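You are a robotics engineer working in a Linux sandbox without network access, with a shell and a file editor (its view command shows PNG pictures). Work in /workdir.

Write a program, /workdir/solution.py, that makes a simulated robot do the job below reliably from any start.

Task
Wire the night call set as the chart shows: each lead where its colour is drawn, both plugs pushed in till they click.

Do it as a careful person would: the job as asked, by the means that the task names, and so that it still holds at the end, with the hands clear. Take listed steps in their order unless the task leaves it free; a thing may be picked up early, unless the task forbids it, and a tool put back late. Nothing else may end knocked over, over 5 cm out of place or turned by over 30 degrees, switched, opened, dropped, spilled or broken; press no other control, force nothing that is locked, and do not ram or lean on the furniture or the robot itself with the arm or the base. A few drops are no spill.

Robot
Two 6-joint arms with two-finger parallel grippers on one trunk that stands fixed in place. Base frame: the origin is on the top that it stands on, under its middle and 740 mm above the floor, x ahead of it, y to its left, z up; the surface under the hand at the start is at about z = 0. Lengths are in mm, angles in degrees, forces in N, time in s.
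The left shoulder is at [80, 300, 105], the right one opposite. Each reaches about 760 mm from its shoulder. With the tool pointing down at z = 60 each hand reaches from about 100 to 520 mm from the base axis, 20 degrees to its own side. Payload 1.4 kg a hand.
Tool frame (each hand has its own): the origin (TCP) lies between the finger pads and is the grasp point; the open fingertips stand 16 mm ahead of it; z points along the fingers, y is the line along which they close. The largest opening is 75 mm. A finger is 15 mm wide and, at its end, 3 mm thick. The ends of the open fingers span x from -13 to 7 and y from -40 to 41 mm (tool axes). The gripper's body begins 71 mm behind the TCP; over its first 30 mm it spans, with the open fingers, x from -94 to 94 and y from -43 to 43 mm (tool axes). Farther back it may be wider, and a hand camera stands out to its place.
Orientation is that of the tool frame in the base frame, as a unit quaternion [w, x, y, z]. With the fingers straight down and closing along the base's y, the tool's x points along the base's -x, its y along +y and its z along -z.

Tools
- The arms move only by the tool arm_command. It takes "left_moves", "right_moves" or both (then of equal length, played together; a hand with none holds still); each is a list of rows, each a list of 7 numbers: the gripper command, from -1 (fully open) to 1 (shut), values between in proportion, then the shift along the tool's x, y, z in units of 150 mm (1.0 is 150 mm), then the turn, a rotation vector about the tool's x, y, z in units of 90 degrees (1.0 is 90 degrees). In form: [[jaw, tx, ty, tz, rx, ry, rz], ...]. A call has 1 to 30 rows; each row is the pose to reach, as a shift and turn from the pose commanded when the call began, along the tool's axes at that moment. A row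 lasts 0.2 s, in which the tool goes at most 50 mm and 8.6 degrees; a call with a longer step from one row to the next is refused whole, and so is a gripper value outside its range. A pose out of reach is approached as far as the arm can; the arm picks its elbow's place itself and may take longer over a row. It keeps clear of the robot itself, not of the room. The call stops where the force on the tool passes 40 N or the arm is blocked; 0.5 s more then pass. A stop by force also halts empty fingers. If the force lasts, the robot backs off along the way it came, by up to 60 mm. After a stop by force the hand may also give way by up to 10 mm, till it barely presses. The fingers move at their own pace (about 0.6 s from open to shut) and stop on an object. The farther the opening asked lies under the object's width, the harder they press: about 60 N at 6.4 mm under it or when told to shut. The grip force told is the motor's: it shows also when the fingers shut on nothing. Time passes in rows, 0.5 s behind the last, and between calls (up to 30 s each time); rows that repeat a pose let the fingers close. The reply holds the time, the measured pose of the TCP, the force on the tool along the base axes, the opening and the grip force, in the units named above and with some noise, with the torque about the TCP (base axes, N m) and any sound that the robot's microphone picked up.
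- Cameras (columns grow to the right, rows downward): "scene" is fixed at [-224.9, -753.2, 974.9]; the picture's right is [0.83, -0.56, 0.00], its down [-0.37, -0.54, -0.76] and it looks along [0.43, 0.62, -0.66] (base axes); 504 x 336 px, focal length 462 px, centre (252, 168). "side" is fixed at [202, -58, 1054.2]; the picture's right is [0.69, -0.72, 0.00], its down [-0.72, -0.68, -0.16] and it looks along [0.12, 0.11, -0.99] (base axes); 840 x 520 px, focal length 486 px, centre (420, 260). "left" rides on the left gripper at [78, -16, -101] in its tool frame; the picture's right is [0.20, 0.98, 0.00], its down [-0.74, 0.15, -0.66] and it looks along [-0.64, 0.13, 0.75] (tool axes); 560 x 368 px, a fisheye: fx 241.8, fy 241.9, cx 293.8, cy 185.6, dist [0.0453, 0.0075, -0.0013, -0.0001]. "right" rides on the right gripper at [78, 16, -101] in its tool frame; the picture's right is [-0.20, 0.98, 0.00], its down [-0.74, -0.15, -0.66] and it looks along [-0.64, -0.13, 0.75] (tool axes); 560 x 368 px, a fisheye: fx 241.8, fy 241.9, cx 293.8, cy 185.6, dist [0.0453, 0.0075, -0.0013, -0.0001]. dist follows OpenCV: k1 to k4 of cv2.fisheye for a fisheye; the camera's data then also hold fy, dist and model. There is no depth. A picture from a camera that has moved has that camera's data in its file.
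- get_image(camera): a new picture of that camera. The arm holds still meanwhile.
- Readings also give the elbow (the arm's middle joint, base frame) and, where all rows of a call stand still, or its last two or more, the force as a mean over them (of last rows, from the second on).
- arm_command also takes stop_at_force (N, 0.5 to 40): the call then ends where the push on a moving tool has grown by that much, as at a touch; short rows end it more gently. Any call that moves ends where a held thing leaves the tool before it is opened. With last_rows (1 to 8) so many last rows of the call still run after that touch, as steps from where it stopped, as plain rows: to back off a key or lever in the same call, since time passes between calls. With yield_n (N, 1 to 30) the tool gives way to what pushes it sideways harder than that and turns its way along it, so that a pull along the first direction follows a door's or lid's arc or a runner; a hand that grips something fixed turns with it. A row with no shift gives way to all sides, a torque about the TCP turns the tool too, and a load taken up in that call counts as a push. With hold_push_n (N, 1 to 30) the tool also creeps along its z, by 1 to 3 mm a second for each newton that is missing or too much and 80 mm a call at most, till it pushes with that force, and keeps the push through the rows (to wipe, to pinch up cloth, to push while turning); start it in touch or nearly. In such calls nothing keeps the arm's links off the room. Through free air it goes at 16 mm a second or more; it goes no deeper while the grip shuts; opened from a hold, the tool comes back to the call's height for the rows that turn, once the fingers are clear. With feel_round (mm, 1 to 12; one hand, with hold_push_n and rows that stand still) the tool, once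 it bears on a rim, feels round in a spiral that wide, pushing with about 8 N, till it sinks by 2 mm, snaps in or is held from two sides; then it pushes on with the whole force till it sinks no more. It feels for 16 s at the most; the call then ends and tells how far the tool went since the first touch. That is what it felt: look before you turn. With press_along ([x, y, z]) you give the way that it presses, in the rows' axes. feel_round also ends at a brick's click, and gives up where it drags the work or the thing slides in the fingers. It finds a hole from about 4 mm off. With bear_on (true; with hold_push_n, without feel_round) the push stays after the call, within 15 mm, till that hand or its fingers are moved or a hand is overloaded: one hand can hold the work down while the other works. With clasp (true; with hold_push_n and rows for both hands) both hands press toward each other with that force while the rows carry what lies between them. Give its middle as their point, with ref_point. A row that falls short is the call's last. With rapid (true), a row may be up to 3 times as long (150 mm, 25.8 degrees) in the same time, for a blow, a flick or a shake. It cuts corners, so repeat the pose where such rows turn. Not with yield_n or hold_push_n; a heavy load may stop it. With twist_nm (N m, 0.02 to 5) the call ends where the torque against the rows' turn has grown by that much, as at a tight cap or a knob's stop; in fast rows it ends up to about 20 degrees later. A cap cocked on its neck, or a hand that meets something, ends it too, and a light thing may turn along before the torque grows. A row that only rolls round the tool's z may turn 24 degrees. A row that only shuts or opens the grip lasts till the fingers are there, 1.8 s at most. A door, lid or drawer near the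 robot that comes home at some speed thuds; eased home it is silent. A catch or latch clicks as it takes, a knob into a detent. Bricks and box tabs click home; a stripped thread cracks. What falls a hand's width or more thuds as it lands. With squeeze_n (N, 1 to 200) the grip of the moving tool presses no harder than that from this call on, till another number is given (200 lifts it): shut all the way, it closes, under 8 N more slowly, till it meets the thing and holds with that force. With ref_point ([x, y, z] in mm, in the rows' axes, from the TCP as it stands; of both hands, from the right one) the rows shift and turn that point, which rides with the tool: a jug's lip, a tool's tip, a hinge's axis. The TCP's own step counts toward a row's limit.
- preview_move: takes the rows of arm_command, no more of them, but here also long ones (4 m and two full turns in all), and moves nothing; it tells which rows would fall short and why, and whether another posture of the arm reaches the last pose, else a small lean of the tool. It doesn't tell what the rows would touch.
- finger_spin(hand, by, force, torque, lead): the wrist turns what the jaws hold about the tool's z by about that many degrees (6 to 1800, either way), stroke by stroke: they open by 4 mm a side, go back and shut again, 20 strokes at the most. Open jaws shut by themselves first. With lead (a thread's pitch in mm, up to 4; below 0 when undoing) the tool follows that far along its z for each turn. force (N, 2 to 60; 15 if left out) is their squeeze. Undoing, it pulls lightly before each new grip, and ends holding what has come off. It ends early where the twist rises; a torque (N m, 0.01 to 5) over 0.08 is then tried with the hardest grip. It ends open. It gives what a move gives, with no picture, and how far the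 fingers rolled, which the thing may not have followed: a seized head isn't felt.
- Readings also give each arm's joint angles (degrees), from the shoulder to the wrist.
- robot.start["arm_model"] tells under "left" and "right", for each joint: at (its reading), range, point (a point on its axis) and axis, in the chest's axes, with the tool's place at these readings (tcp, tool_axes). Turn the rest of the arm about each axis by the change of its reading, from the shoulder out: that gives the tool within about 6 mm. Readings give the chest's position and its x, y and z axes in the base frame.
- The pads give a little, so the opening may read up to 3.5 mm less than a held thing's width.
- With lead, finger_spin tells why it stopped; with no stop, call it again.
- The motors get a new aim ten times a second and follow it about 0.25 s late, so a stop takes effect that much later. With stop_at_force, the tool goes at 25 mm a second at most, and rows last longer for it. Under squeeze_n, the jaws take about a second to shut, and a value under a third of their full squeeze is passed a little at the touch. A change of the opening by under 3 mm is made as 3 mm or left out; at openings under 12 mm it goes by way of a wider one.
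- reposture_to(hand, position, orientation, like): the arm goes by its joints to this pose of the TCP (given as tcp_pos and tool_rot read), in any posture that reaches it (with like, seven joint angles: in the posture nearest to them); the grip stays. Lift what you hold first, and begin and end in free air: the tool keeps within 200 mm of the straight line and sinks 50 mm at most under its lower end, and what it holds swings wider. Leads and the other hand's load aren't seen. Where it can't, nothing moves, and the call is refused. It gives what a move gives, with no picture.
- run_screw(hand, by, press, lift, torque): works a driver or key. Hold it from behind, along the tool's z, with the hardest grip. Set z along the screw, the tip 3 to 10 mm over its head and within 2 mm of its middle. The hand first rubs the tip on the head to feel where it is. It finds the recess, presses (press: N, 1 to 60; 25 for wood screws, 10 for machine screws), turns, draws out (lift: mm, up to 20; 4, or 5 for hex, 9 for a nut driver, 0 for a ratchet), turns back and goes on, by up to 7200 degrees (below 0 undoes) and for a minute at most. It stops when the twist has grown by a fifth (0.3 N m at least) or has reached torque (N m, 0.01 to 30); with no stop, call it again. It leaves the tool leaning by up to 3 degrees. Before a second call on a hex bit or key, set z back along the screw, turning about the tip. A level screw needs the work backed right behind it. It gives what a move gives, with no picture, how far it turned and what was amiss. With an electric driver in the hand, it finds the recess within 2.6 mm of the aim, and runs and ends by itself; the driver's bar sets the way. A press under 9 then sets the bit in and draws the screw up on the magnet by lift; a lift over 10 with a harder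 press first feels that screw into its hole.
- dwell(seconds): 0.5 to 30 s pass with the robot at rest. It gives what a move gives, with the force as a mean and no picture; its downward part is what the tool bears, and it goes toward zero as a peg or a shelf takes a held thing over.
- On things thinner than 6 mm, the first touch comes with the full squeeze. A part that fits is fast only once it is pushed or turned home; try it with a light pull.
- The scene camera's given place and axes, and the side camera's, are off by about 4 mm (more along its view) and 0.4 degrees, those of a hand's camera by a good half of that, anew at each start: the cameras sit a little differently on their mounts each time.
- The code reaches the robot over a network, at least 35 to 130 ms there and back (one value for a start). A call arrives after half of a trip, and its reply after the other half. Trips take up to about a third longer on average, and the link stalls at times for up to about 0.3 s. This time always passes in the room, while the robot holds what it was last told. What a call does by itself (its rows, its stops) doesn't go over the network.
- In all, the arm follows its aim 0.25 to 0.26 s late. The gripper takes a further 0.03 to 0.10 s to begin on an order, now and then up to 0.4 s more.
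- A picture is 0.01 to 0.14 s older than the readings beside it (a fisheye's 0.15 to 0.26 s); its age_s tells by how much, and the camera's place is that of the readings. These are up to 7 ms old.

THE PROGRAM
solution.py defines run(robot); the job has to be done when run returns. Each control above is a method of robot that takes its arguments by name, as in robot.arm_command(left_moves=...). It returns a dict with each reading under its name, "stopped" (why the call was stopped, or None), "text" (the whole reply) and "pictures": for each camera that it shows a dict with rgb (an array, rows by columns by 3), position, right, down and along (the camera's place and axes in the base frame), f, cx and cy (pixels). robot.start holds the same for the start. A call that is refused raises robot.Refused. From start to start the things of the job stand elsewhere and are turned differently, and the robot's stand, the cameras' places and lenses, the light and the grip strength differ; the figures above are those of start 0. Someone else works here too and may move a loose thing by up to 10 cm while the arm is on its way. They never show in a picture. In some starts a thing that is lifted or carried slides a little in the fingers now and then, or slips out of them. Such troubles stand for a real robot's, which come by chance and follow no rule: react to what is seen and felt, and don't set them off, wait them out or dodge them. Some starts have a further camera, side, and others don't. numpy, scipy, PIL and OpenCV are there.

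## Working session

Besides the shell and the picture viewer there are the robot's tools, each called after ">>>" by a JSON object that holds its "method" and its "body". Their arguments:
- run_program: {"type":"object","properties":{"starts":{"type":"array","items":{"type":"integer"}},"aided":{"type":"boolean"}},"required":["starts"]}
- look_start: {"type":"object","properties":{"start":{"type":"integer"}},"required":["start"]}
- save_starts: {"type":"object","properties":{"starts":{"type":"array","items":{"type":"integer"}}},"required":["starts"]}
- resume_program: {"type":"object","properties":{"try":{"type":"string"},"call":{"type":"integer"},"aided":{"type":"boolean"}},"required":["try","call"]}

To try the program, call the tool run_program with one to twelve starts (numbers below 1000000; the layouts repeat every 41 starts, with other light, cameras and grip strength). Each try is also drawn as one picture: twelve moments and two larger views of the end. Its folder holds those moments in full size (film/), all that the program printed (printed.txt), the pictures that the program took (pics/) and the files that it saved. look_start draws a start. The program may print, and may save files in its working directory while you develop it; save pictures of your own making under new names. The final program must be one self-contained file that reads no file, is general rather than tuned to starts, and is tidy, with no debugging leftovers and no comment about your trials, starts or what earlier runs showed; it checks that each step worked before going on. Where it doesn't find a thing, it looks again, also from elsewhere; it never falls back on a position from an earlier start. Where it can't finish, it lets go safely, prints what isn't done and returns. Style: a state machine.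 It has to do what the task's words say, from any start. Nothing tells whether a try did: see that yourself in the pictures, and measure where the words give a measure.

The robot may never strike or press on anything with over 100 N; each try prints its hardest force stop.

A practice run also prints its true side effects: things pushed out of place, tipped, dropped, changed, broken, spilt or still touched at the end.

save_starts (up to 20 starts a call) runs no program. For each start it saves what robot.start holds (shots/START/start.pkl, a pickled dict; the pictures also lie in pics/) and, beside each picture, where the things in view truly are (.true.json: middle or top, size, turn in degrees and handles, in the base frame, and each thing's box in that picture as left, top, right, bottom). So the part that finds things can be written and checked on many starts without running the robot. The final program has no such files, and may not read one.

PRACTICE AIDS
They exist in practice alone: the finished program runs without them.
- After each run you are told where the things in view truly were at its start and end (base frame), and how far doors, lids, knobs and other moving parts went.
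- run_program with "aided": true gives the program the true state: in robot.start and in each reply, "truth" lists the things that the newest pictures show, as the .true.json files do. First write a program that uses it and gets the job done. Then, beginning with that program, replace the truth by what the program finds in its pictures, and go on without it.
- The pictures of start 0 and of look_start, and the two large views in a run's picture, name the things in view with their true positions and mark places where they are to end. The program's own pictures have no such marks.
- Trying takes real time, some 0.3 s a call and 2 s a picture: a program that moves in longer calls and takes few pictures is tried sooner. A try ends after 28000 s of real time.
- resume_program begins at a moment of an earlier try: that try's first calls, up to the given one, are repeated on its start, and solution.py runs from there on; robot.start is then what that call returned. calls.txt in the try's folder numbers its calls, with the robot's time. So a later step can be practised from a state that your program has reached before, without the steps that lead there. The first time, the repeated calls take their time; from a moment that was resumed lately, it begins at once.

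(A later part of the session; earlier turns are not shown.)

View /tmp/a0.png

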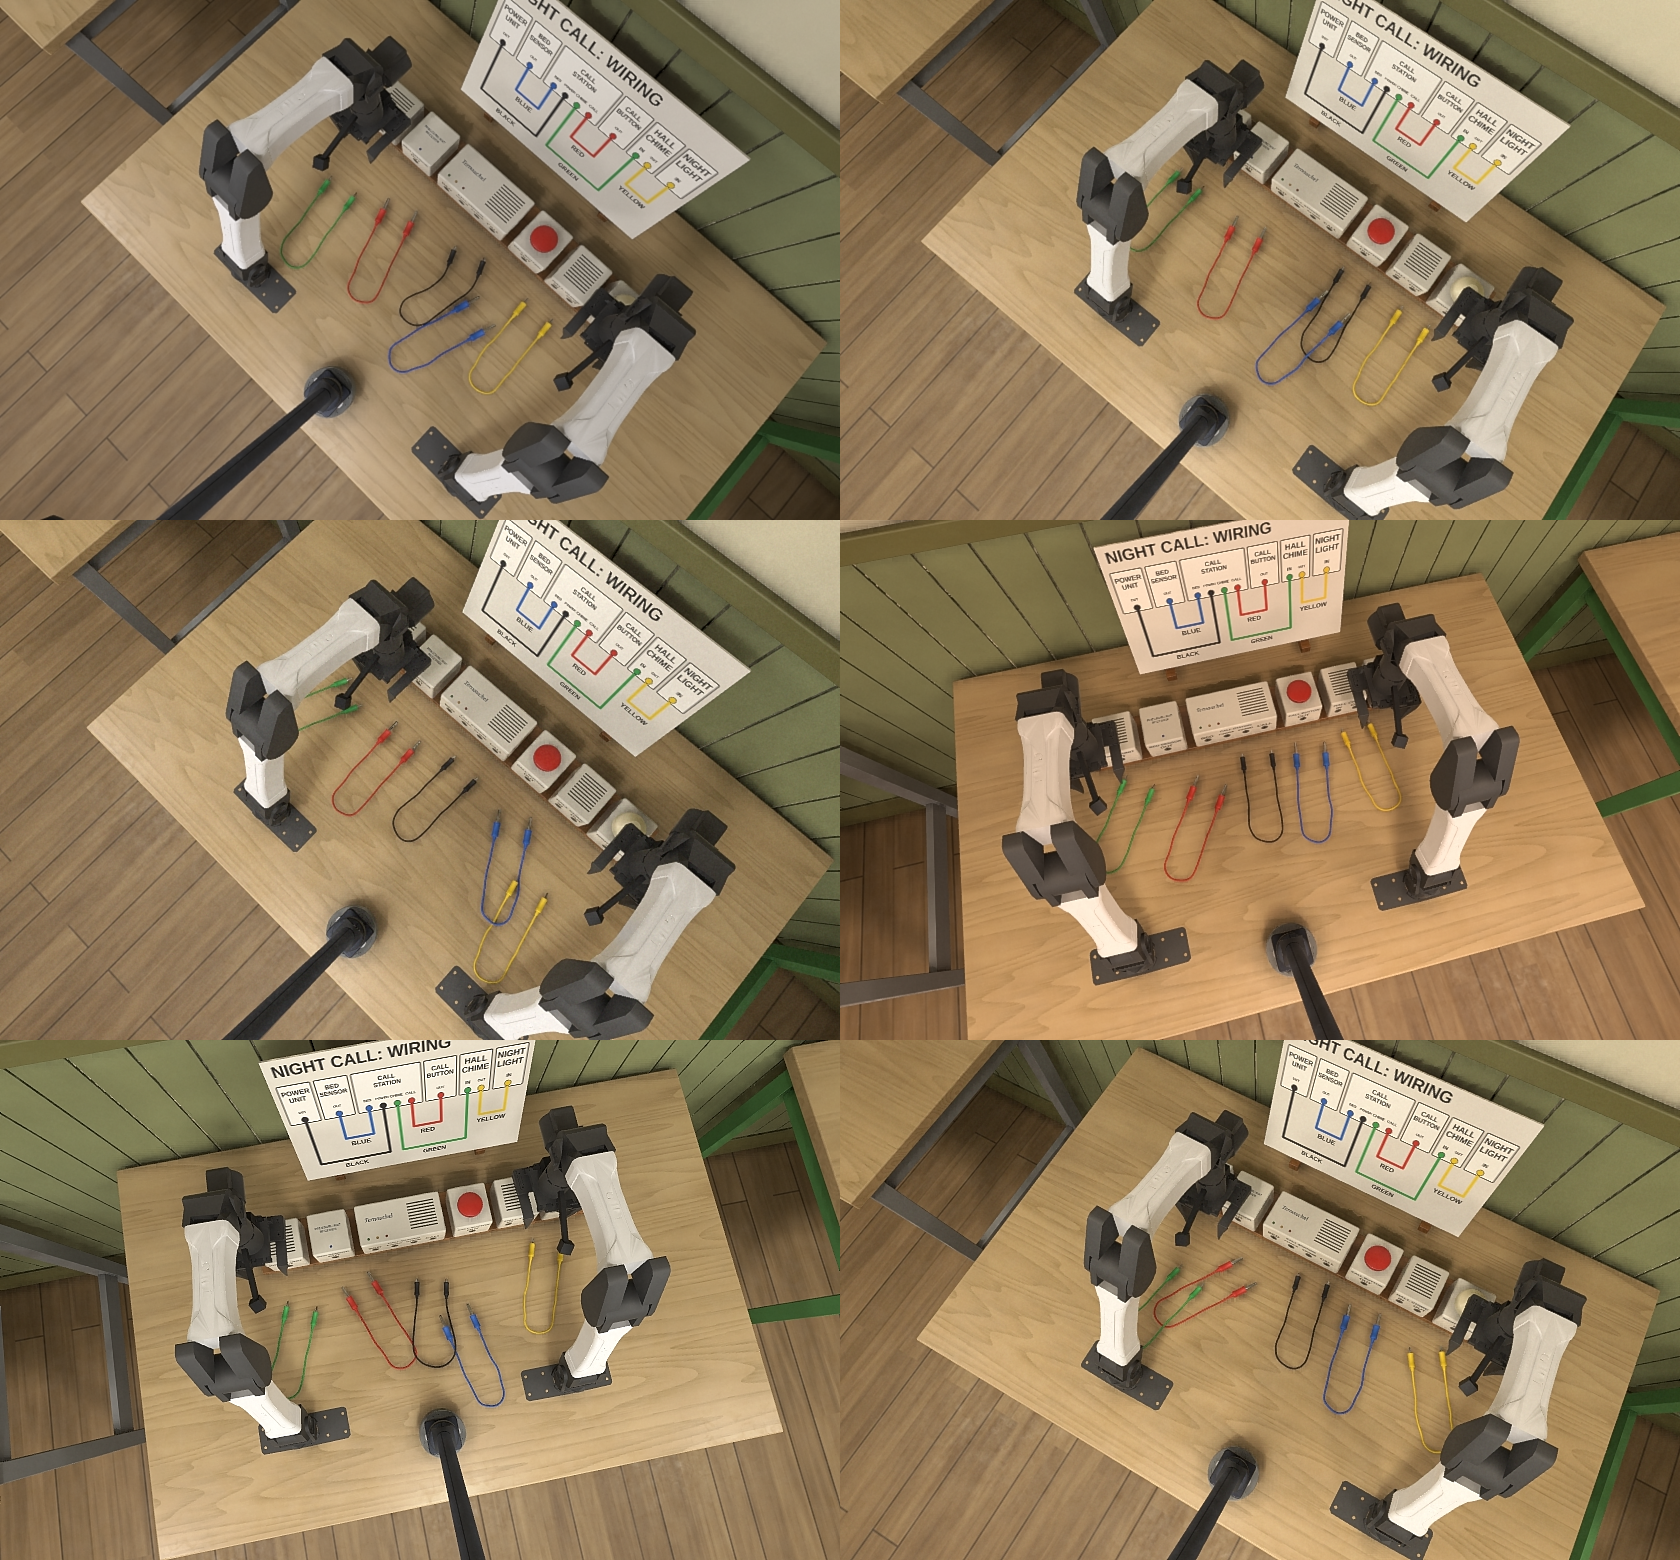

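View /tmp/a2.png

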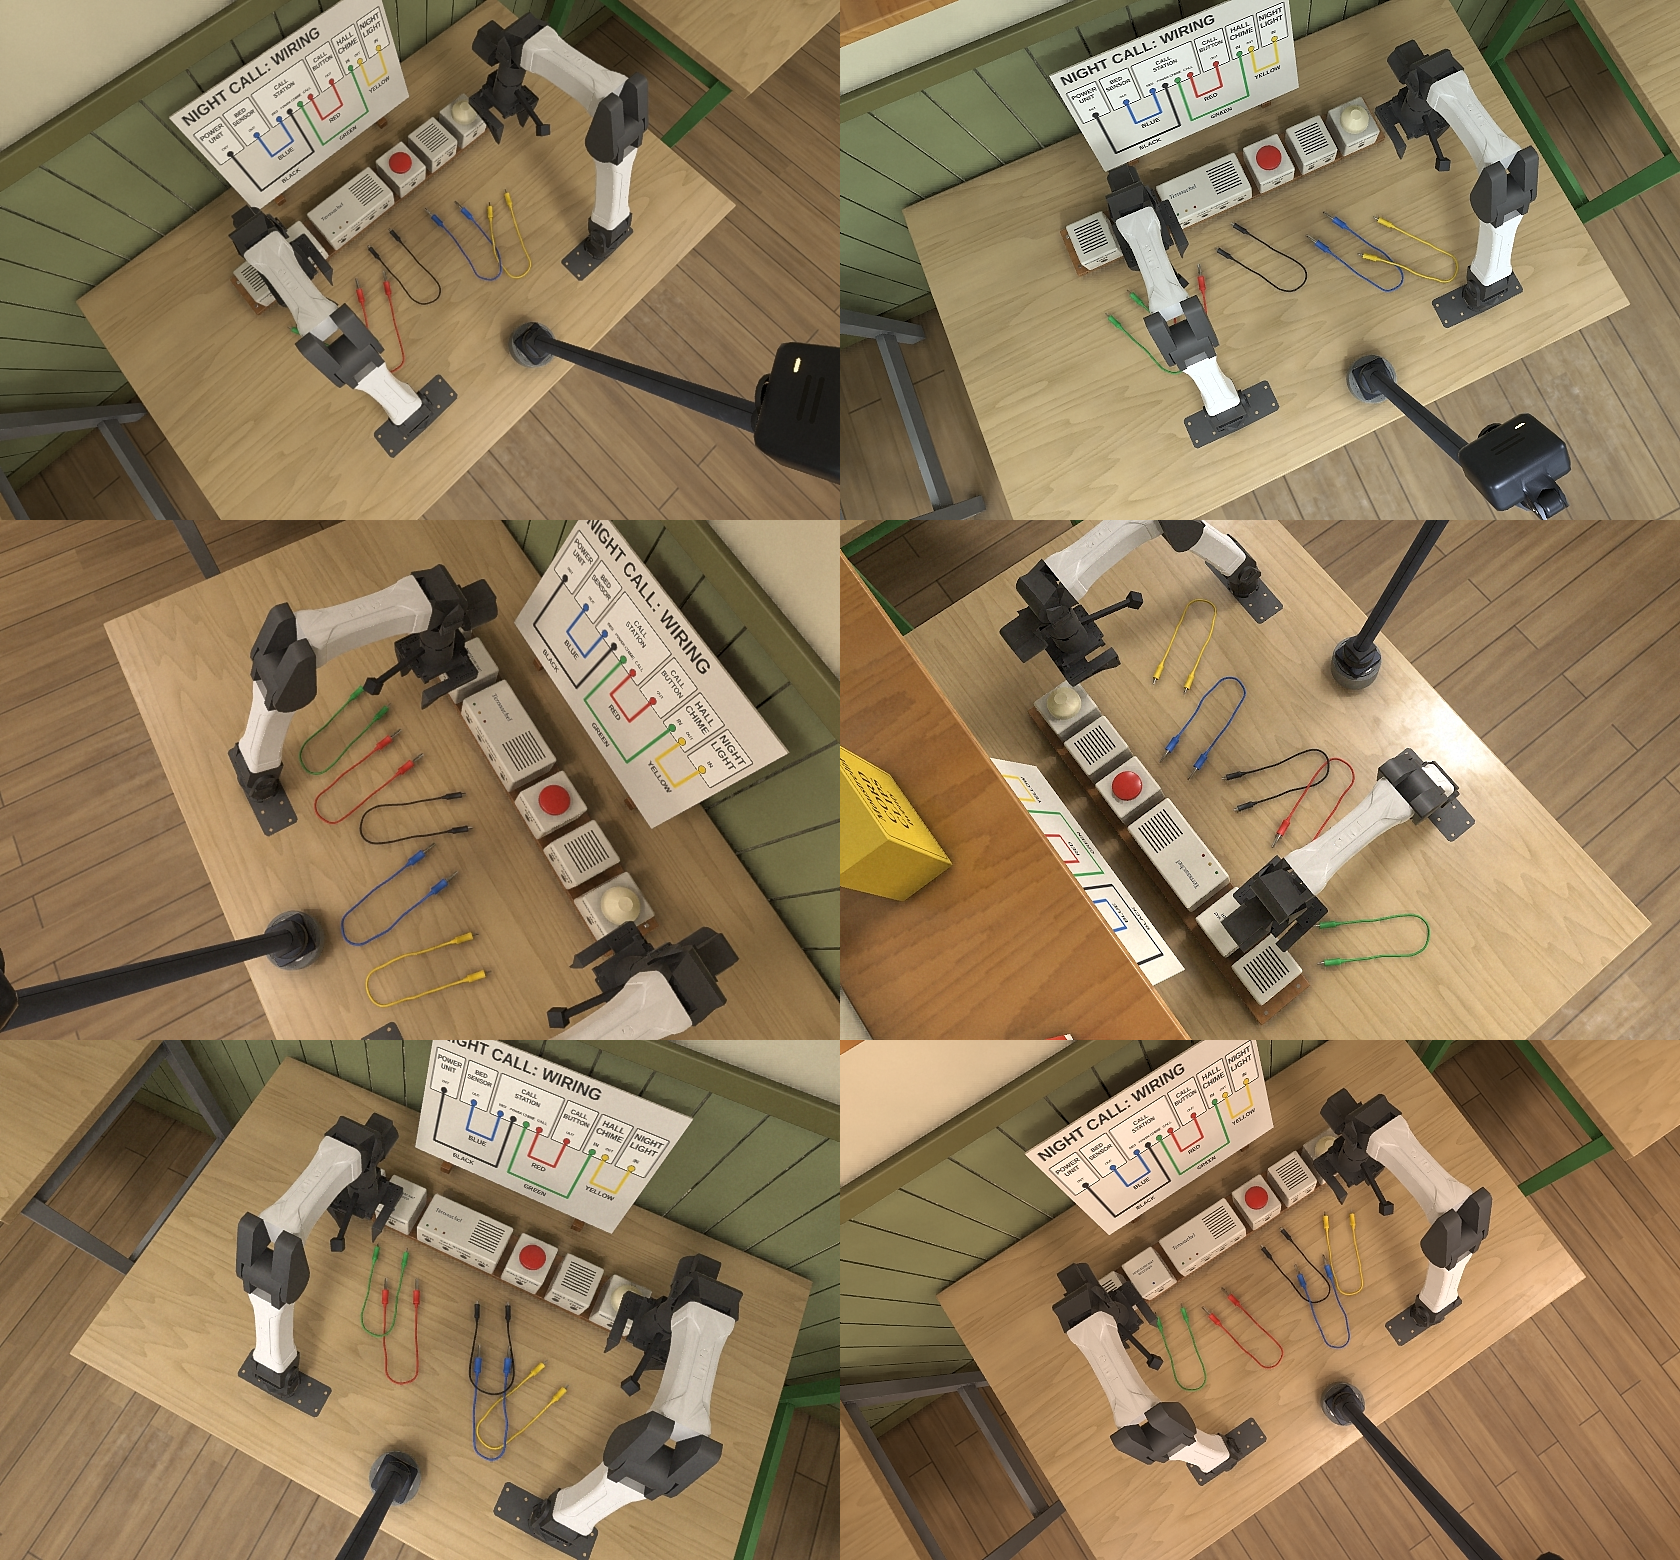

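```bash
cd /workdir; python3 -c "
import pickle,cv2,numpy as np,json
for i in range(30):
    T={}
    for c in ['side','scene','left','right']:
        t=json.load(open(f'shots/{i}/pics/000_{c}.true.json'))['things']
        for th in t:
            T[(th['name'],tuple(th['centre']))]=th
    names=set(k[0] for k in T)
    print(i,' | '.join(f\"{k[0][:3]} {int(k[1][0])},{int(k[1][1])},{int(k[1][2])} {int(v['yaw'])}\" for k,v in sorted(T.items()) if 'plug' in k[0]), [n for n in names if 'plug' not in n and 'lead' not in n], set((k[0][:3],tuple(v['size'])) for k,v in T.items() if 'plug' in k[0]) if i<4 else '')
s=pickle.load(open('shots/0/start.pkl','rb'))
s2=pickle.load(open('shots/3/start.pkl','rb'))
im=np.vstack([np.hstack([x['pictures'][c]['rgb'][::-1,::-1,::-1] for c in ['left','right']]) for x in (s,s2)])
cv2.imwrite('/tmp/a.png',cv2.resize(im,None,fx=1.7,fy=1.7,interpolation=cv2.INTER_CUBIC))
"
```

```text
0 bla 380,11,6 -68 | bla 406,-52,6 -68 | blu 304,-146,8 -108 | blu 325,-81,8 -108 | gre 303,326,6 -80 | gre 315,259,6 -80 | red 348,191,8 -71 | red 370,126,8 -71 | yel 401,-171,6 -87 | yel 404,-239,6 -87 [] {('yel', (12.0, 12.0, 53.0)), ('red', (15.0, 15.0, 69.0)), ('blu', (15.0, 15.0, 69.0)), ('bla', (12.0, 12.0, 48.0)), ('gre', (12.0, 12.0, 53.0))}
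1 bla 412,-41,6 -83 | bla 420,-109,6 -83 | blu 326,-104,8 -98 | blu 337,-36,8 -98 | gre 367,327,6 -93 | gre 371,395,6 -93 | red 351,212,8 -77 | red 367,145,8 -77 | yel 417,-192,6 -88 | yel 420,-260,6 -88 [] {('yel', (12.0, 12.0, 53.0)), ('red', (15.0, 15.0, 69.0)), ('blu', (15.0, 15.0, 69.0)), ('bla', (12.0, 12.0, 48.0)), ('gre', (12.0, 12.0, 53.0))}
2 bla 389,26,6 -92 | bla 392,94,6 -92 | blu 364,-73,8 -59 | blu 397,-133,8 -60 | gre 339,338,6 -115 | gre 368,399,6 -115 | red 353,241,8 -88 | red 355,172,8 -88 | yel 289,-183,6 -78 | yel 304,-250,6 -77 [] {('yel', (12.0, 12.0, 53.0)), ('red', (15.0, 15.0, 69.0)), ('blu', (15.0, 15.0, 69.0)), ('bla', (12.0, 12.0, 48.0)), ('gre', (12.0, 12.0, 53.0))}
3 bla 406,-66,6 -97 | bla 414,1,6 -97 | blu 388,-188,8 -101 | blu 401,-122,8 -101 | gre 392,223,6 -122 | gre 428,280,6 -122 | red 345,68,8 -122 | red 381,126,8 -122 | yel 420,-246,6 -85 | yel 425,-314,6 -85 [] {('yel', (12.0, 12.0, 53.0)), ('red', (15.0, 15.0, 69.0)), ('blu', (15.0, 15.0, 69.0)), ('bla', (12.0, 12.0, 48.0)), ('gre', (12.0, 12.0, 53.0))}
4 bla 311,-74,6 -101 | bla 325,-7,6 -101 | blu 221,-54,8 -78 | blu 235,-121,8 -78 | gre 305,235,6 -112 | gre 330,299,6 -112 | red 330,149,8 -69 | red 355,86,8 -69 | yel 343,-353,6 -109 | yel 365,-289,6 -109 [] 
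5 bla 417,77,6 -78 | bla 431,11,6 -78 | blu 397,-57,8 -80 | blu 409,-124,8 -80 | gre 291,264,6 -102 | gre 305,331,6 -102 | red 345,173,8 -123 | red 382,231,8 -123 | yel 383,-219,6 -59 | yel 418,-277,6 -59 [] 
6 bla 395,135,6 -109 | bla 417,199,6 -109 | blu 397,13,8 -99 | blu 408,80,8 -99 | gre 252,357,6 -120 | gre 286,416,6 -120 | red 356,248,8 -95 | red 359,316,8 -93 | yel 299,-75,6 -86 | yel 304,-143,6 -86 [] 
7 bla 376,-22,6 -103 | bla 378,43,6 -101 | blu 353,-152,8 -115 | blu 382,-90,8 -115 | gre 283,344,6 -64 | gre 313,283,6 -64 | red 328,200,8 -67 | red 345,137,8 -62 | yel 386,-253,6 -80 | yel 398,-320,6 -80 [] 
8 bla 357,32,6 -91 | bla 358,100,6 -91 | blu 259,-38,8 -96 | blu 265,30,8 -96 | gre 364,419,6 -106 | gre 383,485,6 -106 | red 334,276,8 -81 | red 344,209,8 -81 | yel 351,-25,6 -74 | yel 369,-91,6 -74 [] 
9 bla 337,146,6 -87 | bla 341,78,6 -87 | blu 391,14,8 -64 | blu 420,-47,8 -64 | gre 377,436,6 -75 | gre 394,370,6 -75 | red 338,212,8 -92 | red 340,280,8 -92 | yel 329,-101,6 -76 | yel 346,-167,6 -76 [] 
10 bla 347,60,6 -78 | bla 361,-6,6 -78 | blu 248,-91,8 -89 | blu 264,-16,8 -85 | gre 320,244,6 -93 | gre 323,312,6 -92 | red 328,195,8 -89 | red 329,127,8 -89 | yel 349,-164,6 -91 | yel 350,-96,6 -91 [] 
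11 bla 363,18,6 -104 | bla 369,88,6 -107 | blu 366,-58,8 -53 | blu 407,-113,8 -53 | gre 328,279,6 -107 | gre 348,344,6 -107 | red 357,132,8 -84 | red 364,196,8 -85 | yel 294,-236,6 -124 | yel 331,-179,6 -124 [] 
12 bla 413,61,6 -91 | bla 414,129,6 -91 | blu 349,-113,8 -90 | blu 384,-44,7 -89 | gre 384,387,6 -64 | gre 405,324,6 -69 | red 332,157,8 -118 | red 361,218,8 -116 | yel 299,-221,6 -118 | yel 303,-161,7 -130 [] 
13 bla 387,170,6 -57 | bla 425,113,6 -57 | blu 317,-32,8 -62 | blu 349,-92,8 -61 | gre 351,452,6 -67 | gre 378,389,6 -68 | red 355,240,7 -105 | red 366,311,7 -103 | yel 242,-122,7 -41 | yel 300,-189,6 -52 [] 
14 bla 360,39,6 -109 | bla 382,104,6 -109 | blu 272,32,8 -80 | blu 283,-35,8 -80 | gre 315,391,6 -70 | gre 339,327,6 -70 | red 322,267,8 -78 | red 336,201,8 -78 | yel 259,-205,6 -101 | yel 271,-138,6 -101 [] 
15 bla 343,32,6 -114 | bla 363,95,6 -109 | blu 387,-28,8 -70 | blu 410,-93,8 -70 | gre 385,370,6 -122 | gre 421,428,6 -122 | red 337,244,8 -71 | red 341,180,8 -68 | yel 294,-184,6 -57 | yel 330,-241,6 -57 [] 
16 bla 387,1,6 -66 | bla 415,-61,6 -66 | blu 288,-48,8 -70 | blu 315,-105,8 -72 | gre 408,266,6 -74 | gre 426,201,6 -74 | red 332,202,8 -64 | red 363,139,8 -64 | yel 303,-231,6 -110 | yel 331,-170,6 -113 [] 
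17 bla 413,-60,6 -86 | bla 424,-128,6 -84 | blu 294,-166,8 -106 | blu 313,-95,8 -103 | gre 402,198,6 -105 | gre 420,264,6 -105 | red 356,146,8 -79 | red 369,79,8 -79 | yel 360,-292,6 -119 | yel 394,-232,6 -119 [] 
18 bla 364,84,6 -79 | bla 377,17,6 -79 | blu 398,-49,8 -87 | blu 401,-117,8 -88 | gre 382,262,6 -122 | gre 418,320,6 -122 | red 400,203,8 -78 | red 415,137,8 -78 | yel 427,-317,6 -94 | yel 432,-249,6 -94 [] 
19 bla 430,52,6 -93 | bla 434,120,6 -93 | blu 281,42,8 -80 | blu 293,-25,8 -80 | gre 405,351,6 -107 | gre 424,416,6 -107 | red 342,226,8 -83 | red 349,158,8 -83 | yel 411,-96,6 -84 | yel 418,-164,6 -85 [] 
20 bla 413,-8,6 -82 | bla 419,-75,6 -84 | blu 313,-117,8 -101 | blu 326,-52,8 -103 | gre 335,364,6 -55 | gre 374,308,6 -55 | red 348,201,8 -73 | red 367,136,8 -74 | yel 385,-239,6 -61 | yel 418,-299,6 -61 [] 
21 bla 392,229,6 -57 | bla 430,172,6 -57 | blu 288,2,8 -109 | blu 310,65,8 -106 | gre 392,427,6 -77 | gre 407,361,6 -77 | red 309,241,8 -113 | red 329,301,8 -113 | yel 320,-77,6 -56 | yel 358,-133,6 -56 [] 
22 bla 307,61,6 -104 | bla 323,128,6 -102 | blu 336,-22,8 -84 | blu 343,-90,8 -84 | gre 356,389,6 -87 | gre 359,321,6 -87 | red 396,192,8 -84 | red 403,124,8 -84 | yel 366,-305,6 -126 | yel 406,-250,6 -126 [] 
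23 bla 349,47,6 -83 | bla 357,-20,6 -83 | blu 354,-136,8 -93 | blu 358,-68,8 -93 | gre 311,263,6 -92 | gre 313,331,6 -92 | red 347,216,8 -56 | red 385,159,8 -56 | yel 353,-291,6 -103 | yel 369,-224,6 -103 [] 
24 bla 409,-54,6 -96 | bla 424,8,6 -91 | blu 377,-190,8 -133 | blu 412,-145,7 -128 | gre 295,215,6 -96 | gre 302,283,6 -96 | red 380,103,8 -98 | red 389,171,8 -98 | yel 329,-267,6 -81 | yel 340,-335,6 -81 [] 
25 bla 426,3,6 -87 | bla 430,-65,6 -87 | blu 339,-130,8 -103 | blu 354,-64,8 -103 | gre 375,359,6 -88 | gre 376,291,6 -88 | red 319,199,8 -73 | red 339,134,8 -73 | yel 414,-246,6 -84 | yel 421,-314,6 -84 [] 
26 bla 386,50,6 -62 | bla 417,-10,6 -62 | blu 362,-162,8 -112 | blu 387,-96,8 -109 | gre 380,351,6 -81 | gre 391,283,6 -81 | red 333,102,8 -106 | red 352,168,8 -106 | yel 376,-293,6 -68 | yel 401,-356,6 -68 [] 
27 bla 372,30,6 -95 | bla 377,98,6 -95 | blu 354,-22,8 -81 | blu 365,-90,8 -81 | gre 340,437,6 -74 | gre 359,372,6 -74 | red 337,304,8 -68 | red 363,241,8 -68 | yel 282,-128,6 -59 | yel 317,-186,6 -59 [] 
28 bla 390,16,6 -104 | bla 403,77,6 -101 | blu 321,-98,8 -111 | blu 345,-34,8 -111 | gre 417,362,6 -101 | gre 430,429,6 -101 | red 343,201,8 -66 | red 369,141,8 -67 | yel 309,-285,6 -90 | yel 309,-217,6 -90 [] 
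29 bla 389,18,6 -106 | bla 407,84,6 -106 | blu 361,-63,8 -70 | blu 385,-127,8 -70 | gre 286,270,6 -117 | gre 317,330,6 -117 | red 377,140,8 -90 | red 377,208,8 -90 | yel 320,-204,6 -89 | yel 321,-272,6 -89 [] 
```

View /tmp/a.png

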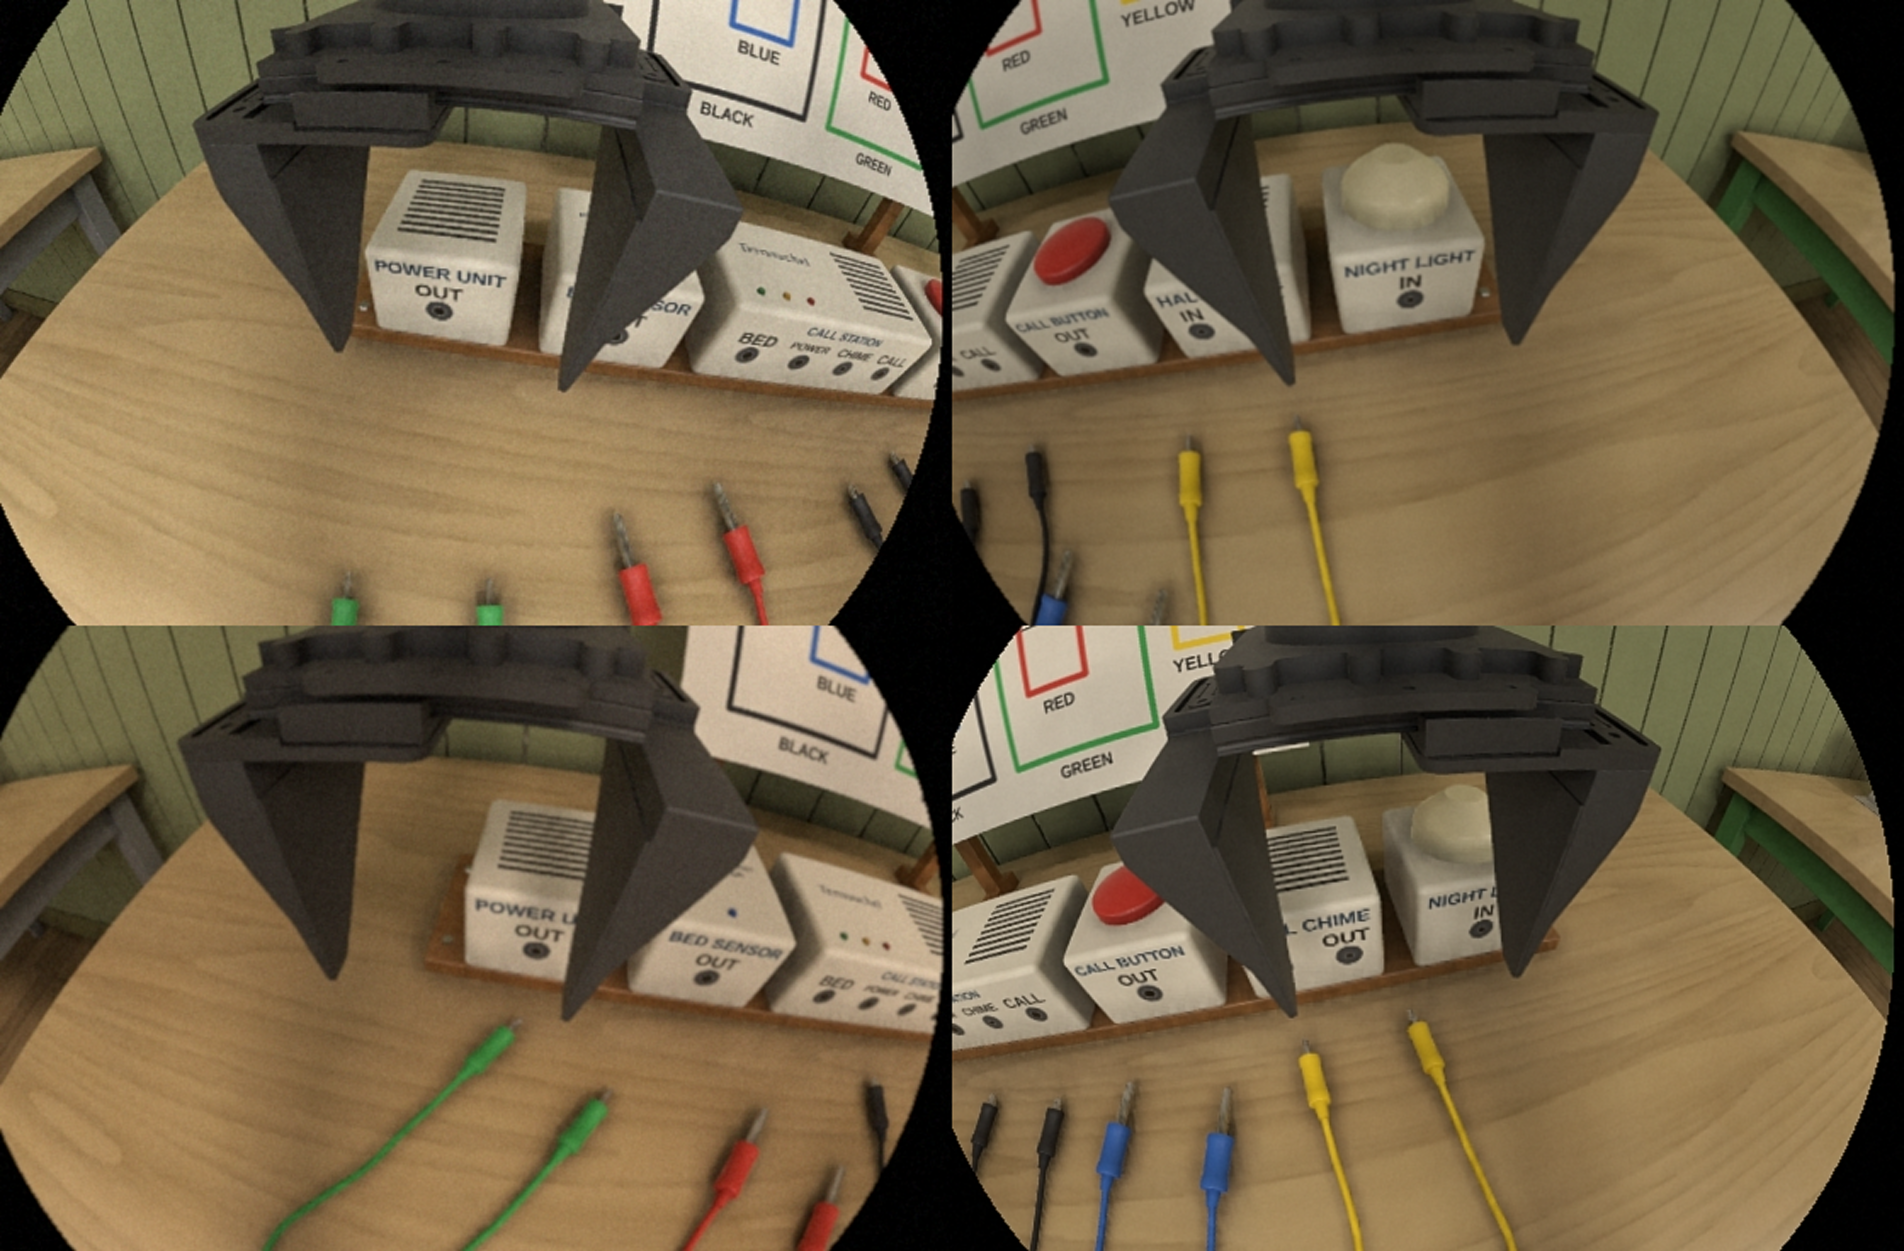

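```bash
mkdir -p /workdir/dev && cd /workdir && cat > dev/base.py <<'EOF'
import numpy as np, cv2, pickle, time
from scipy.spatial.transform import Rotation as Rot
np.set_printoptions(precision=2, suppress=True, linewidth=200)

def T_of(R, p):
    T = np.eye(4); T[:3, :3] = R; T[:3, 3] = p
    return T

def tool_R(yaw, tilt, roll=0):
    return Rot.from_euler('ZXY', [yaw, roll, -tilt], degrees=True).as_matrix() @ np.diag([-1., 1, -1])

def read_T(r, h):
    q = r[h + '_tool_rot']
    return T_of(Rot.from_quat([q[1], q[2], q[3], q[0]]).as_matrix(), r[h + '_tcp_pos'])

class Dev:
    def __init__(s, robot):
        s.robot = robot; s.r = robot.start
        s.cmd = {h: read_T(s.r, h) for h in ('left', 'right')}
        s.jaw = {h: 1 - 2 * s.r[h + '_grip_width'] / 75 if s.r[h + '_grasp_force'] < 1 else 1 for h in ('left', 'right')}
        s.log = []
    def rows(s, h, T, n):
        D = np.linalg.inv(s.cmd[h]) @ T
        rv = Rot.from_matrix(D[:3, :3]).as_rotvec(degrees=True)
        return [[float(np.clip(s.jaw[h], -1, 1))] + list(D[:3, 3] * k / n / 150) + list(rv * k / n / 90) for k in range(1, n + 1)]
    def go(s, step=35, ang=7, hold=0, n=1, **kw):
        tg = {h: kw.pop(h) for h in ('left', 'right') if h in kw}
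        for h, T in tg.items():
            D = np.linalg.inv(s.cmd[h]) @ T
            n = max(n, int(np.ceil(np.linalg.norm(D[:3, 3]) / step)), int(np.ceil(np.degrees(Rot.from_matrix(D[:3, :3]).magnitude()) / ang)))
        a = {}
        for h, T in tg.items():
            rr = s.rows(h, T, n); a[h + '_moves'] = rr + [rr[-1]] * hold
        t = time.time()
        s.r = s.robot.arm_command(**a, **kw)
        for h, T in tg.items():
            s.cmd[h] = T.copy() if not s.r['stopped'] else read_T(s.r, h)
            M = read_T(s.r, h)
            print(h, 'cmd', T[:3, 3], 'err', M[:3, 3] - T[:3, 3], Rot.from_matrix(M[:3, :3] @ T[:3, :3].T).as_rotvec(degrees=True), 'F', s.r[h + '_ft_force'], 'w', s.r[h + '_grip_width'], s.r['stopped'], 'pics', list(s.r.get('pictures', {})), 'dt %.1f' % (time.time() - t))
        s.log.append(('go', tg, kw, {k: v for k, v in s.r.items() if k != 'pictures'}))
        return s.r
    def pic(s, cam):
        r = s.robot.get_image(camera=cam)
        p = dict(r['pictures'][cam])
        s.log.append(('pic', cam, p, {k: v for k, v in r.items() if k != 'pictures'}))
        return p
    def save(s):
        pickle.dump(s.log, open('log.pkl', 'wb'))
EOF
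cat > dev/e1.py <<'EOF'
def run(robot):
    d = Dev(robot)
    P = lambda x, y, z, yaw, tilt: T_of(tool_R(yaw, tilt), [x, y, z])
    r = d.go(left=P(380, 300, 110, 0, 30), right=P(380, -300, 110, 0, 30))
    print(r['text']); print(list(r))
    d.pic('side')
    for y in (300, 220, 140, 60, -20):
        d.go(left=P(400, y, 70, 0, 30), hold=1); d.pic('left')
    for y in (0, 100, 200, 300):
        d.go(left=P(420, y, 130, 0, 20), hold=1); d.pic('left')
    for y in (-300, -220, -140, -60, 20):
        d.go(right=P(400, y, 70, 0, 30), hold=1); d.pic('right')
    for y in (0, -100, -200, -300):
        d.go(right=P(420, y, 130, 0, 20), hold=1); d.pic('right')
    d.jaw['left'] = 0.68
    d.go(left=P(350, 100, 100, 0, 0), right=P(350, -50, 90, 80, 30), hold=1)
    d.pic('right'); d.pic('left'); d.pic('scene')
    print(d.r['text'])
    d.save()
EOF
cat dev/base.py dev/e1.py > solution.py
```

```text
(no output)
```

>>> {"method": "run_program", "body": {"starts": [0], "aided": true}}

```text
start 0: the program ran to its end; ended at 32 s after 42 calls; force stops 0; side effects: none; picture: runs/003_start0/film.png
truly, at the start (base frame, mm): black lead middle [285.0, -25.0, 2.0]; black plug middle [380.0, 11.0, 6.0], turned -68.0 degrees; black plug middle [406.0, -52.0, 6.0], turned -68.0 degrees; blue lead middle [197.0, -76.0, 3.0]; blue plug middle [325.0, -81.0, 8.0], turned -108.0 degrees; blue plug middle [304.0, -146.0, 8.0], turned -108.0 degrees; red lead middle [243.0, 119.0, 3.0]; red plug middle [348.0, 191.0, 8.0], turned -71.0 degrees; red plug middle [370.0, 126.0, 8.0], turned -71.0 degrees; green lead middle [196.0, 273.0, 2.0]; green plug middle [303.0, 326.0, 6.0], turned -80.0 degrees; green plug middle [315.0, 259.0, 6.0], turned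 -80.0 degrees; yellow lead middle [287.0, -212.0, 2.0]; yellow plug middle [401.0, -171.0, 6.0], turned -87.0 degrees; yellow plug middle [404.0, -239.0, 6.0], turned -87.0 degrees
truly, at the end (base frame, mm): black lead middle [285.0, -25.0, 2.0]; black plug middle [380.0, 11.0, 6.0], turned -68.0 degrees; black plug middle [406.0, -52.0, 6.0], turned -68.0 degrees; blue lead middle [197.0, -76.0, 3.0]; blue plug middle [325.0, -81.0, 8.0], turned -108.0 degrees; blue plug middle [304.0, -146.0, 8.0], turned -108.0 degrees; red lead middle [243.0, 119.0, 3.0]; red plug middle [348.0, 191.0, 8.0], turned -71.0 degrees; red plug middle [370.0, 126.0, 8.0], turned -71.0 degrees; green lead middle [196.0, 273.0, 2.0]; green plug middle [303.0, 326.0, 6.0], turned -80.0 degrees; green plug middle [315.0, 259.0, 6.0], turned -80.0 degrees; yellow lead middle [287.0, -212.0, 2.0]; yellow plug middle [401.0, -171.0, 6.0], turned -87.0 degrees; yellow plug middle [404.0, -239.0, 6.0], turned -87.0 degrees
  4.5] [-0.06 -0.73  0.34] F [-8.0, 7.1, -4.5] w 75.0 None pics [] dt 1.5
left cmd [420. 100. 130.] err [-1.  -1.1 -4.2] [0.62 0.42 0.46] F [3.7, -3.4, 2.6] w 75.0 None pics [] dt 2.0
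left cmd [420. 200. 130.] err [-1.2  0.  -2.2] [0.5  0.66 0.44] F [4.8, -2.6, 3.6] w 75.0 None pics [] dt 2.0
left cmd [420. 300. 130.] err [-0.3  0.1 -2.5] [0.41 0.77 0.31] F [4.3, -1.7, 1.3] w 75.0 None pics [] dt 2.1
right cmd [ 400. -300.   70.] err [2.  2.6 6.7] [ 0.3  -0.49  0.2 ] F [0.9, 0.8, 2.3] w 75.0 None pics [] dt 1.6
right cmd [ 400. -220.   70.] err [-1.1 -0.5 -0.2] [ 0.05 -0.02  0.25] F [-3.8, -2.0, -1.9] w 75.0 None pics [] dt 1.5
right cmd [ 400. -140.   70.] err [-1.  -1.8  1.3] [ 0.27 -0.13  0.31] F [-3.5, -3.5, -1.4] w 75.0 None pics [] dt 1.9
right cmd [400. -60.  70.] err [-1.7 -2.8  0.7] [ 0.27 -0.02  0.31] F [-4.6, -5.2, -1.8] w 75.0 None pics [] dt 2.2
right cmd [400.  20.  70.] err [-1.3 -3.9  1.6] [0.3  0.09 0.2 ] F [-4.5, -4.9, -2.3] w 75.0 None pics [] dt 1.9
right cmd [420.   0. 130.] err [-1.3  0.2  1.5] [ 0.29 -0.73 -0.3 ] F [-9.1, -7.8, -6.3] w 75.0 None pics [] dt 2.1
right cmd [ 420. -100.  130.] err [ 0.   2.1 -3.7] [-0.52  0.3  -0.33] F [3.4, 4.1, 0.5] w 75.0 None pics [] dt 1.7
right cmd [ 420. -200.  130.] err [ 1.4  0.7 -2.7] [-0.39  0.55 -0.42] F [4.8, 2.2, 1.9] w 75.0 None pics [] dt 1.6
right cmd [ 420. -300.  130.] err [ 3.   0.2 -2.8] [-0.26  0.55 -0.51] F [4.6, 0.4, 0.8] w 75.0 None pics [] dt 1.6
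left cmd [350. 100. 100.] err [0.5 2.3 0.8] [ 0.11 -0.57  0.  ] F [-6.8, 4.9, -2.8] w 12.2 None pics [] dt 4.0
right cmd [350. -50.  90.] err [-1.4 -5.6 -1.1] [-0.54  0.11 -0.9 ] F [-4.1, -2.5, -1.5] w 75.0 None pics [] dt 4.0
clock: 31.9
left_tcp_pos: [350.5, 102.3, 100.8]
left_tool_rot: [0.005, 0.0, 1.0, 0.001]
left_ft_force: [-6.8, 4.9, -2.8]
left_ft_torque: [-0.02, -0.06, -0.01]
left_grip_width: 12.2
left_grasp_force: 0.0
left_joint angles: [30.7, 25.7, 0.0, 78.4, 75.5, 90.4, 30.8]
left_elbow: [176.0, 231.1, 342.8]
right_tcp_pos: [348.6, -55.6, 88.9]
right_tool_rot: [0.196, -0.616, 0.746, 0.162]
right_ft_force: [-4.1, -2.5, -1.5]
right_ft_torque: [-0.03, -0.02, -0.04]
right_grip_width: 75.0
right_grasp_force: 0.2
right_joint angles: [35.7, 10.5, 0.0, 102.6, 44.5, 70.2, -39.4]
right_elbow: [115.0, -259.9, 365.1]
left joints allow a turn about the tool's z of: [80.0, -80.0]
right joints allow a turn about the tool's z of: [160.0, -80.0]
chest position: [0.0, -0.0, 105.0]
chest axes: [[1.0, 0.0, 0.0], [0.0, 1.0, 0.0], [0.0, 0.0, 1.0]]
```

```bash
cd /workdir; ls runs/003_start0 runs/003_start0/*/ | head -80 | tr '\n' ' '; head -c 3500 runs/003_start0/printed.txt; head -5 runs/003_start0/calls.txt
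cat > dev/view.py <<'EOF'
import pickle, cv2, numpy as np, sys
def load(run):
    return pickle.load(open(f'/workdir/runs/{run}/log.pkl','rb'))
def up(e):
    im=e[2]['rgb'][:,:,::-1]
    return np.ascontiguousarray(im[::-1,::-1] if e[1] in('left','right') else im)
def sheet(ims,cols,out='/tmp/a.png',f=1):
    h=max(i.shape[0] for i in ims); w=max(i.shape[1] for i in ims)
    rows=(len(ims)+cols-1)//cols
    S=np.zeros((rows*h,cols*w,3),np.uint8)
    for k,i in enumerate(ims):
        S[k//cols*h:k//cols*h+i.shape[0],k%cols*w:k%cols*w+i.shape[1]]=i
    if f!=1: S=cv2.resize(S,None,fx=f,fy=f,interpolation=cv2.INTER_CUBIC if f>1 else cv2.INTER_AREA)
    cv2.imwrite(out,S)
EOF
cd dev; python3 -c "
from view import *
L=[e for e in load('003_start0') if e[0]=='pic']
print(len(L))
sheet([up(L[i]) for i in (1,3,5,7,12,-3,-2,-1,17)],3)
print(L[1][3].keys()); print(L[1][3]['truth'])
"
```

```text
runs/003_start0: calls.txt film film.png log.pkl pics printed.txt solution.py  runs/003_start0/film/: 00_0s.png 01_6s.png 02_6s.png 03_12s.png 04_18s.png 05_18s.png 06_24s.png 07_24s.png 08_32s.png 09_32s.png 10_32s.png 11_32s.png  runs/003_start0/pics/: 000_left.json 000_left.png 000_right.json 000_right.png 000_scene.json 000_scene.png 000_side.json 000_side.png 002_side.json 002_side.png 004_left.json 004_left.png 006_left.json 006_left.png 009_left.json 009_left.png 011_left.json 011_left.png 013_left.json 013_left.png 015_left.json 015_left.png 018_left.json 018_left.png 020_left.json 020_left.png 022_left.json 022_left.png 024_right.json 024_right.png 027_right.json 027_right.png 029_right.json 029_right.png 031_right.json 031_right.png 033_right.json 033_right.png 036_right.json 036_right.png 038_right.json 038_right.png 040_right.json 040_right.png 042_right.json 042_right.png 045_right.json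 045_right.png 046_left.json 046_left.png 047_scene.json 047_scene.png left cmd [380. 300. 110.] err [ 0.7 -3.1 -0.7] [-0.55  0.57 -0.15] F [5.1, -1.3, 1.3] w 75.0 None pics [] dt 2.2
right cmd [ 380. -300.  110.] err [ 2.1  2.8 -0.2] [0.3  0.57 0.2 ] F [6.2, 0.3, 3.1] w 75.0 None pics [] dt 2.2
clock: 1.6
left_tcp_pos: [380.7, 296.9, 109.3]
left_tool_rot: [0.254, 0.0, 0.967, -0.005]
left_ft_force: [5.1, -1.3, 1.3]
left_ft_torque: [-0.07, 0.11, -0.04]
left_grip_width: 75.0
left_grasp_force: 0.1
left_joint angles: [0.3, -6.4, 0.0, 116.4, 40.7, 89.6, 0.3]
left_elbow: [49.9, 299.9, 366.9]
right_tcp_pos: [382.1, -297.2, 109.8]
right_tool_rot: [0.254, -0.001, 0.967, 0.003]
right_ft_force: [6.2, 0.3, 3.1]
right_ft_torque: [0.04, 0.09, 0.02]
right_grip_width: 75.0
right_grasp_force: 0.1
right_joint angles: [0.4, -6.1, 0.0, 116.0, 40.8, 89.8, 0.3]
right_elbow: [52.1, -300.1, 367.9]
left joints allow a turn about the tool's z of: [120.0, -120.0]
right joints allow a turn about the tool's z of: [120.0, -120.0]
chest position: [0.0, -0.0, 105.0]
chest axes: [[1.0, 0.0, 0.0], [0.0, 1.0, 0.0], [0.0, 0.0, 1.0]]
['stopped', 'text', 'clock', 'left_tcp_pos', 'left_tool_rot', 'left_ft_force', 'left_ft_torque', 'left_grip_width', 'left_grasp_force', 'left_joint angles', 'left_elbow', 'right_tcp_pos', 'right_tool_rot', 'right_ft_force', 'right_ft_torque', 'right_grip_width', 'right_grasp_force', 'right_joint angles', 'right_elbow', "left joints allow a turn about the tool's z of", "right joints allow a turn about the tool's z of", 'chest position', 'chest axes', 'truth', 'pictures']
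left cmd [400. 300.  70.] err [ 0.3 -2.8  5.4] [-0.52 -0.27 -0.26] F [1.2, -0.7, 2.6] w 75.0 None pics [] dt 1.9
left cmd [400. 220.  70.] err [-2.5  1.5 -1.1] [-0.27  0.09 -0.31] F [-3.0, 2.4, -1.8] w 75.0 None pics [] dt 2.0
left cmd [400. 140.  70.] err [-1.7  1.1 -1.1] [-0.44 -0.13 -0.12] F [-3.6, 2.7, -1.4] w 75.0 None pics [] dt 2.1
left cmd [400.  60.  70.] err [-1.4  1.9  1.1] [-0.55 -0.13 -0.15] F [-3.4, 5.1, -1.5] w 75.0 None pics [] dt 2.3
left cmd [400. -20.  70.] err [-0.8  2.5  2.9] [-0.58 -0.02 -0.04] F [-4.5, 6.4, -1.5] w 75.0 None pics [] dt 1.8
left cmd [420.   0. 130.] err [-0.7  0.1  4.5] [-0.06 -0.73  0.34] F [-8.0, 7.1, -4.5] w 75.0 None pics [] dt 1.5
left cmd [420. 100. 130.] err [-1.  -1.1 -4.2] [0.62 0.42 0.46] F [3.7, -3.4, 2.6] w 75.0 None pics [] dt 2.0
left cmd [420. 200. 130.] err [-1.2  0.  -2.2] [0.5  0.66 0.44] F [4.8, -2.6, 3.6] w 75.0 None pics [] dt 2.0
left cmd [420. 300. 130.] err [-0.3  0.1 -2.5] [0.41 0.77 0.31] F [4.3, -1.7, 1.3] w 75.0 None pics [] dt 2.1
right cmd [ 400. -300.   70.] err [2.  2.6 6.7] [ 0.3  -0.49  0.2 ] F [0.9, 0.8, 2.3] w 75.0 None pics [] dt 1.6
right cmd [ 400. -220.   70.] err [-1.1 -0.5 -0.2] [ 0.05 -0.02  0.25] F [-3.8, -2.0, -1.9] w 75.0 None pics [] dt 1.5
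right cmd [ 400. -140.   70.] err [-1.  -1.8  1.3] [ 0.27 -0.13  0.31] F [-3.5, -3.5, -1.4] w 75.0 None pics [] dt 1.9
right cmd [400. -60.  70.] err [-1.7 -2.8  0.7] [ 0.27 -0.02  0.31] F [-4.6, -5.2, -1.8] w 75.0 None pics [] dt 2.2
right cmd [400.  20.  70.] err [-1.3 -3.9  1.6] [0.3  0.09 0.2 ] F [-4.5, -4.9, -2.3] w 75.0 None pics [] dt 1.9
right cmd [420.   0. 130.] err [-1.3  0.2  1.5] [ 0.29 -0.73 -0.3 ] F [-9.1, -7.8, -6.3] w 75.0 None pics [] dt 2.1
right cmd [ 420. -100.  130.] err [ 0.   2.1 -3.7] [-0.52  0.3  -0.33] F [3.4, 4.1, 0.5] w 75.0 None pics [] dt 1.7
right cmd [ 420. -200.  130.] err [ 1.4  0.7 -2.7] [-0.39  0.55 -0.42] F [4.8, 2.2, 1.9] w 75.0 None pics [] dt 1.6
right cmd [ 420. -300.  130.] err [ 3.  1 1.6 s arm_command
2 1.7 s get_image
3 2.9 s arm_command
4 3.1 s get_image
5 4.5 s arm_command
22
dict_keys(['stopped', 'text', 'taken', 'truth'])
[{'name': 'black lead', 'centre': [285.0, -25.0, 2.0], 'corners': [[386.0, -60.0, 6.0], [360.0, 3.0, 6.0], [218.0, 12.0, 2.0], [219.0, -35.0, 2.0]], 'top_z': 6.0}, {'name': 'black plug', 'centre': [380.0, 11.0, 6.0], 'size': [12.0, 12.0, 48.0], 'yaw': -68.0, 'tilt': 90, 'foot_top_z': [0.0, 12.0]}, {'name': 'black plug', 'centre': [406.0, -52.0, 6.0], 'size': [12.0, 12.0, 48.0], 'yaw': -68.0, 'tilt': 90, 'foot_top_z': [0.0, 13.0]}, {'name': 'blue lead', 'centre': [197.0, -76.0, 3.0], 'corners': [[273.0, -136.0, 7.0], [294.0, -71.0, 7.0], [143.0, -31.0, 2.0], [125.0, -76.0, 2.0]], 'top_z': 7.0}, {'name': 'blue plug', 'centre': [325.0, -81.0, 8.0], 'size': [15.0, 15.0, 69.0], 'yaw': -108.0, 'tilt': 90, 'foot_top_z': [0.0, 15.0]}, {'name': 'blue plug', 'centre': [304.0, -146.0, 8.0], 'size': [15.0, 15.0, 69.0], 'yaw': -108.0, 'tilt': 90, 'foot_top_z': [0.0, 15.0]}, {'name': 'red lead', 'centre': [243.0, 119.0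, 3.0], 'corners': [[188.0, 71.0, 2.0], [339.0, 116.0, 7.0], [318.0, 180.0, 7.0], [170.0, 118.0, 2.0]], 'top_z': 7.0}, {'name': 'red plug', 'centre': [348.0, 191.0, 8.0], 'size': [15.0, 15.0, 69.0], 'yaw': -71.0, 'tilt': 90, 'foot_top_z': [0.0, 15.0]}, {'name': 'red plug', 'centre': [370.0, 126.0, 8.0], 'size': [15.0, 15.0, 69.0], 'yaw': -71.0, 'tilt': 90, 'foot_top_z': [0.0, 15.0]}, {'name': 'green lead', 'centre': [196.0, 273.0, 2.0], 'corners': [[135.0, 236.0, 2.0], [291.0, 255.0, 6.0], [279.0, 322.0, 6.0], [128.0, 287.0, 2.0]], 'top_z': 6.0}, {'name': 'green plug', 'centre': [303.0, 326.0, 6.0], 'size': [12.0, 12.0, 53.0], 'yaw': -80.0, 'tilt': 90, 'foot_top_z': [0.0, 12.0]}, {'name': 'green plug', 'centre': [315.0, 259.0, 6.0], 'size': [12.0, 12.0, 53.0], 'yaw': -80.0, 'tilt': 90, 'foot_top_z': [0.0, 12.0]}, {'name': 'yellow lead', 'centre': [287.0, -212.0, 2.0], 'corners': [[223.0, -243.0, 2.0], [380.0, -241.0, 6.0], [376.0, -173.0, 6.0], [217.0, -193.0, 2.0]], 'top_z': 6.0}, {'name': 'yellow plug', 'centre': [401.0, -171.0, 6.0], 'size': [12.0, 12.0, 53.0], 'yaw': -87.0, 'tilt': 90, 'foot_top_z': [0.0, 12.0]}, {'name': 'yellow plug', 'centre': [404.0, -239.0, 6.0], 'size': [12.0, 12.0, 53.0], 'yaw': -87.0, 'tilt': 90, 'foot_top_z': [0.0, 12.0]}]
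```

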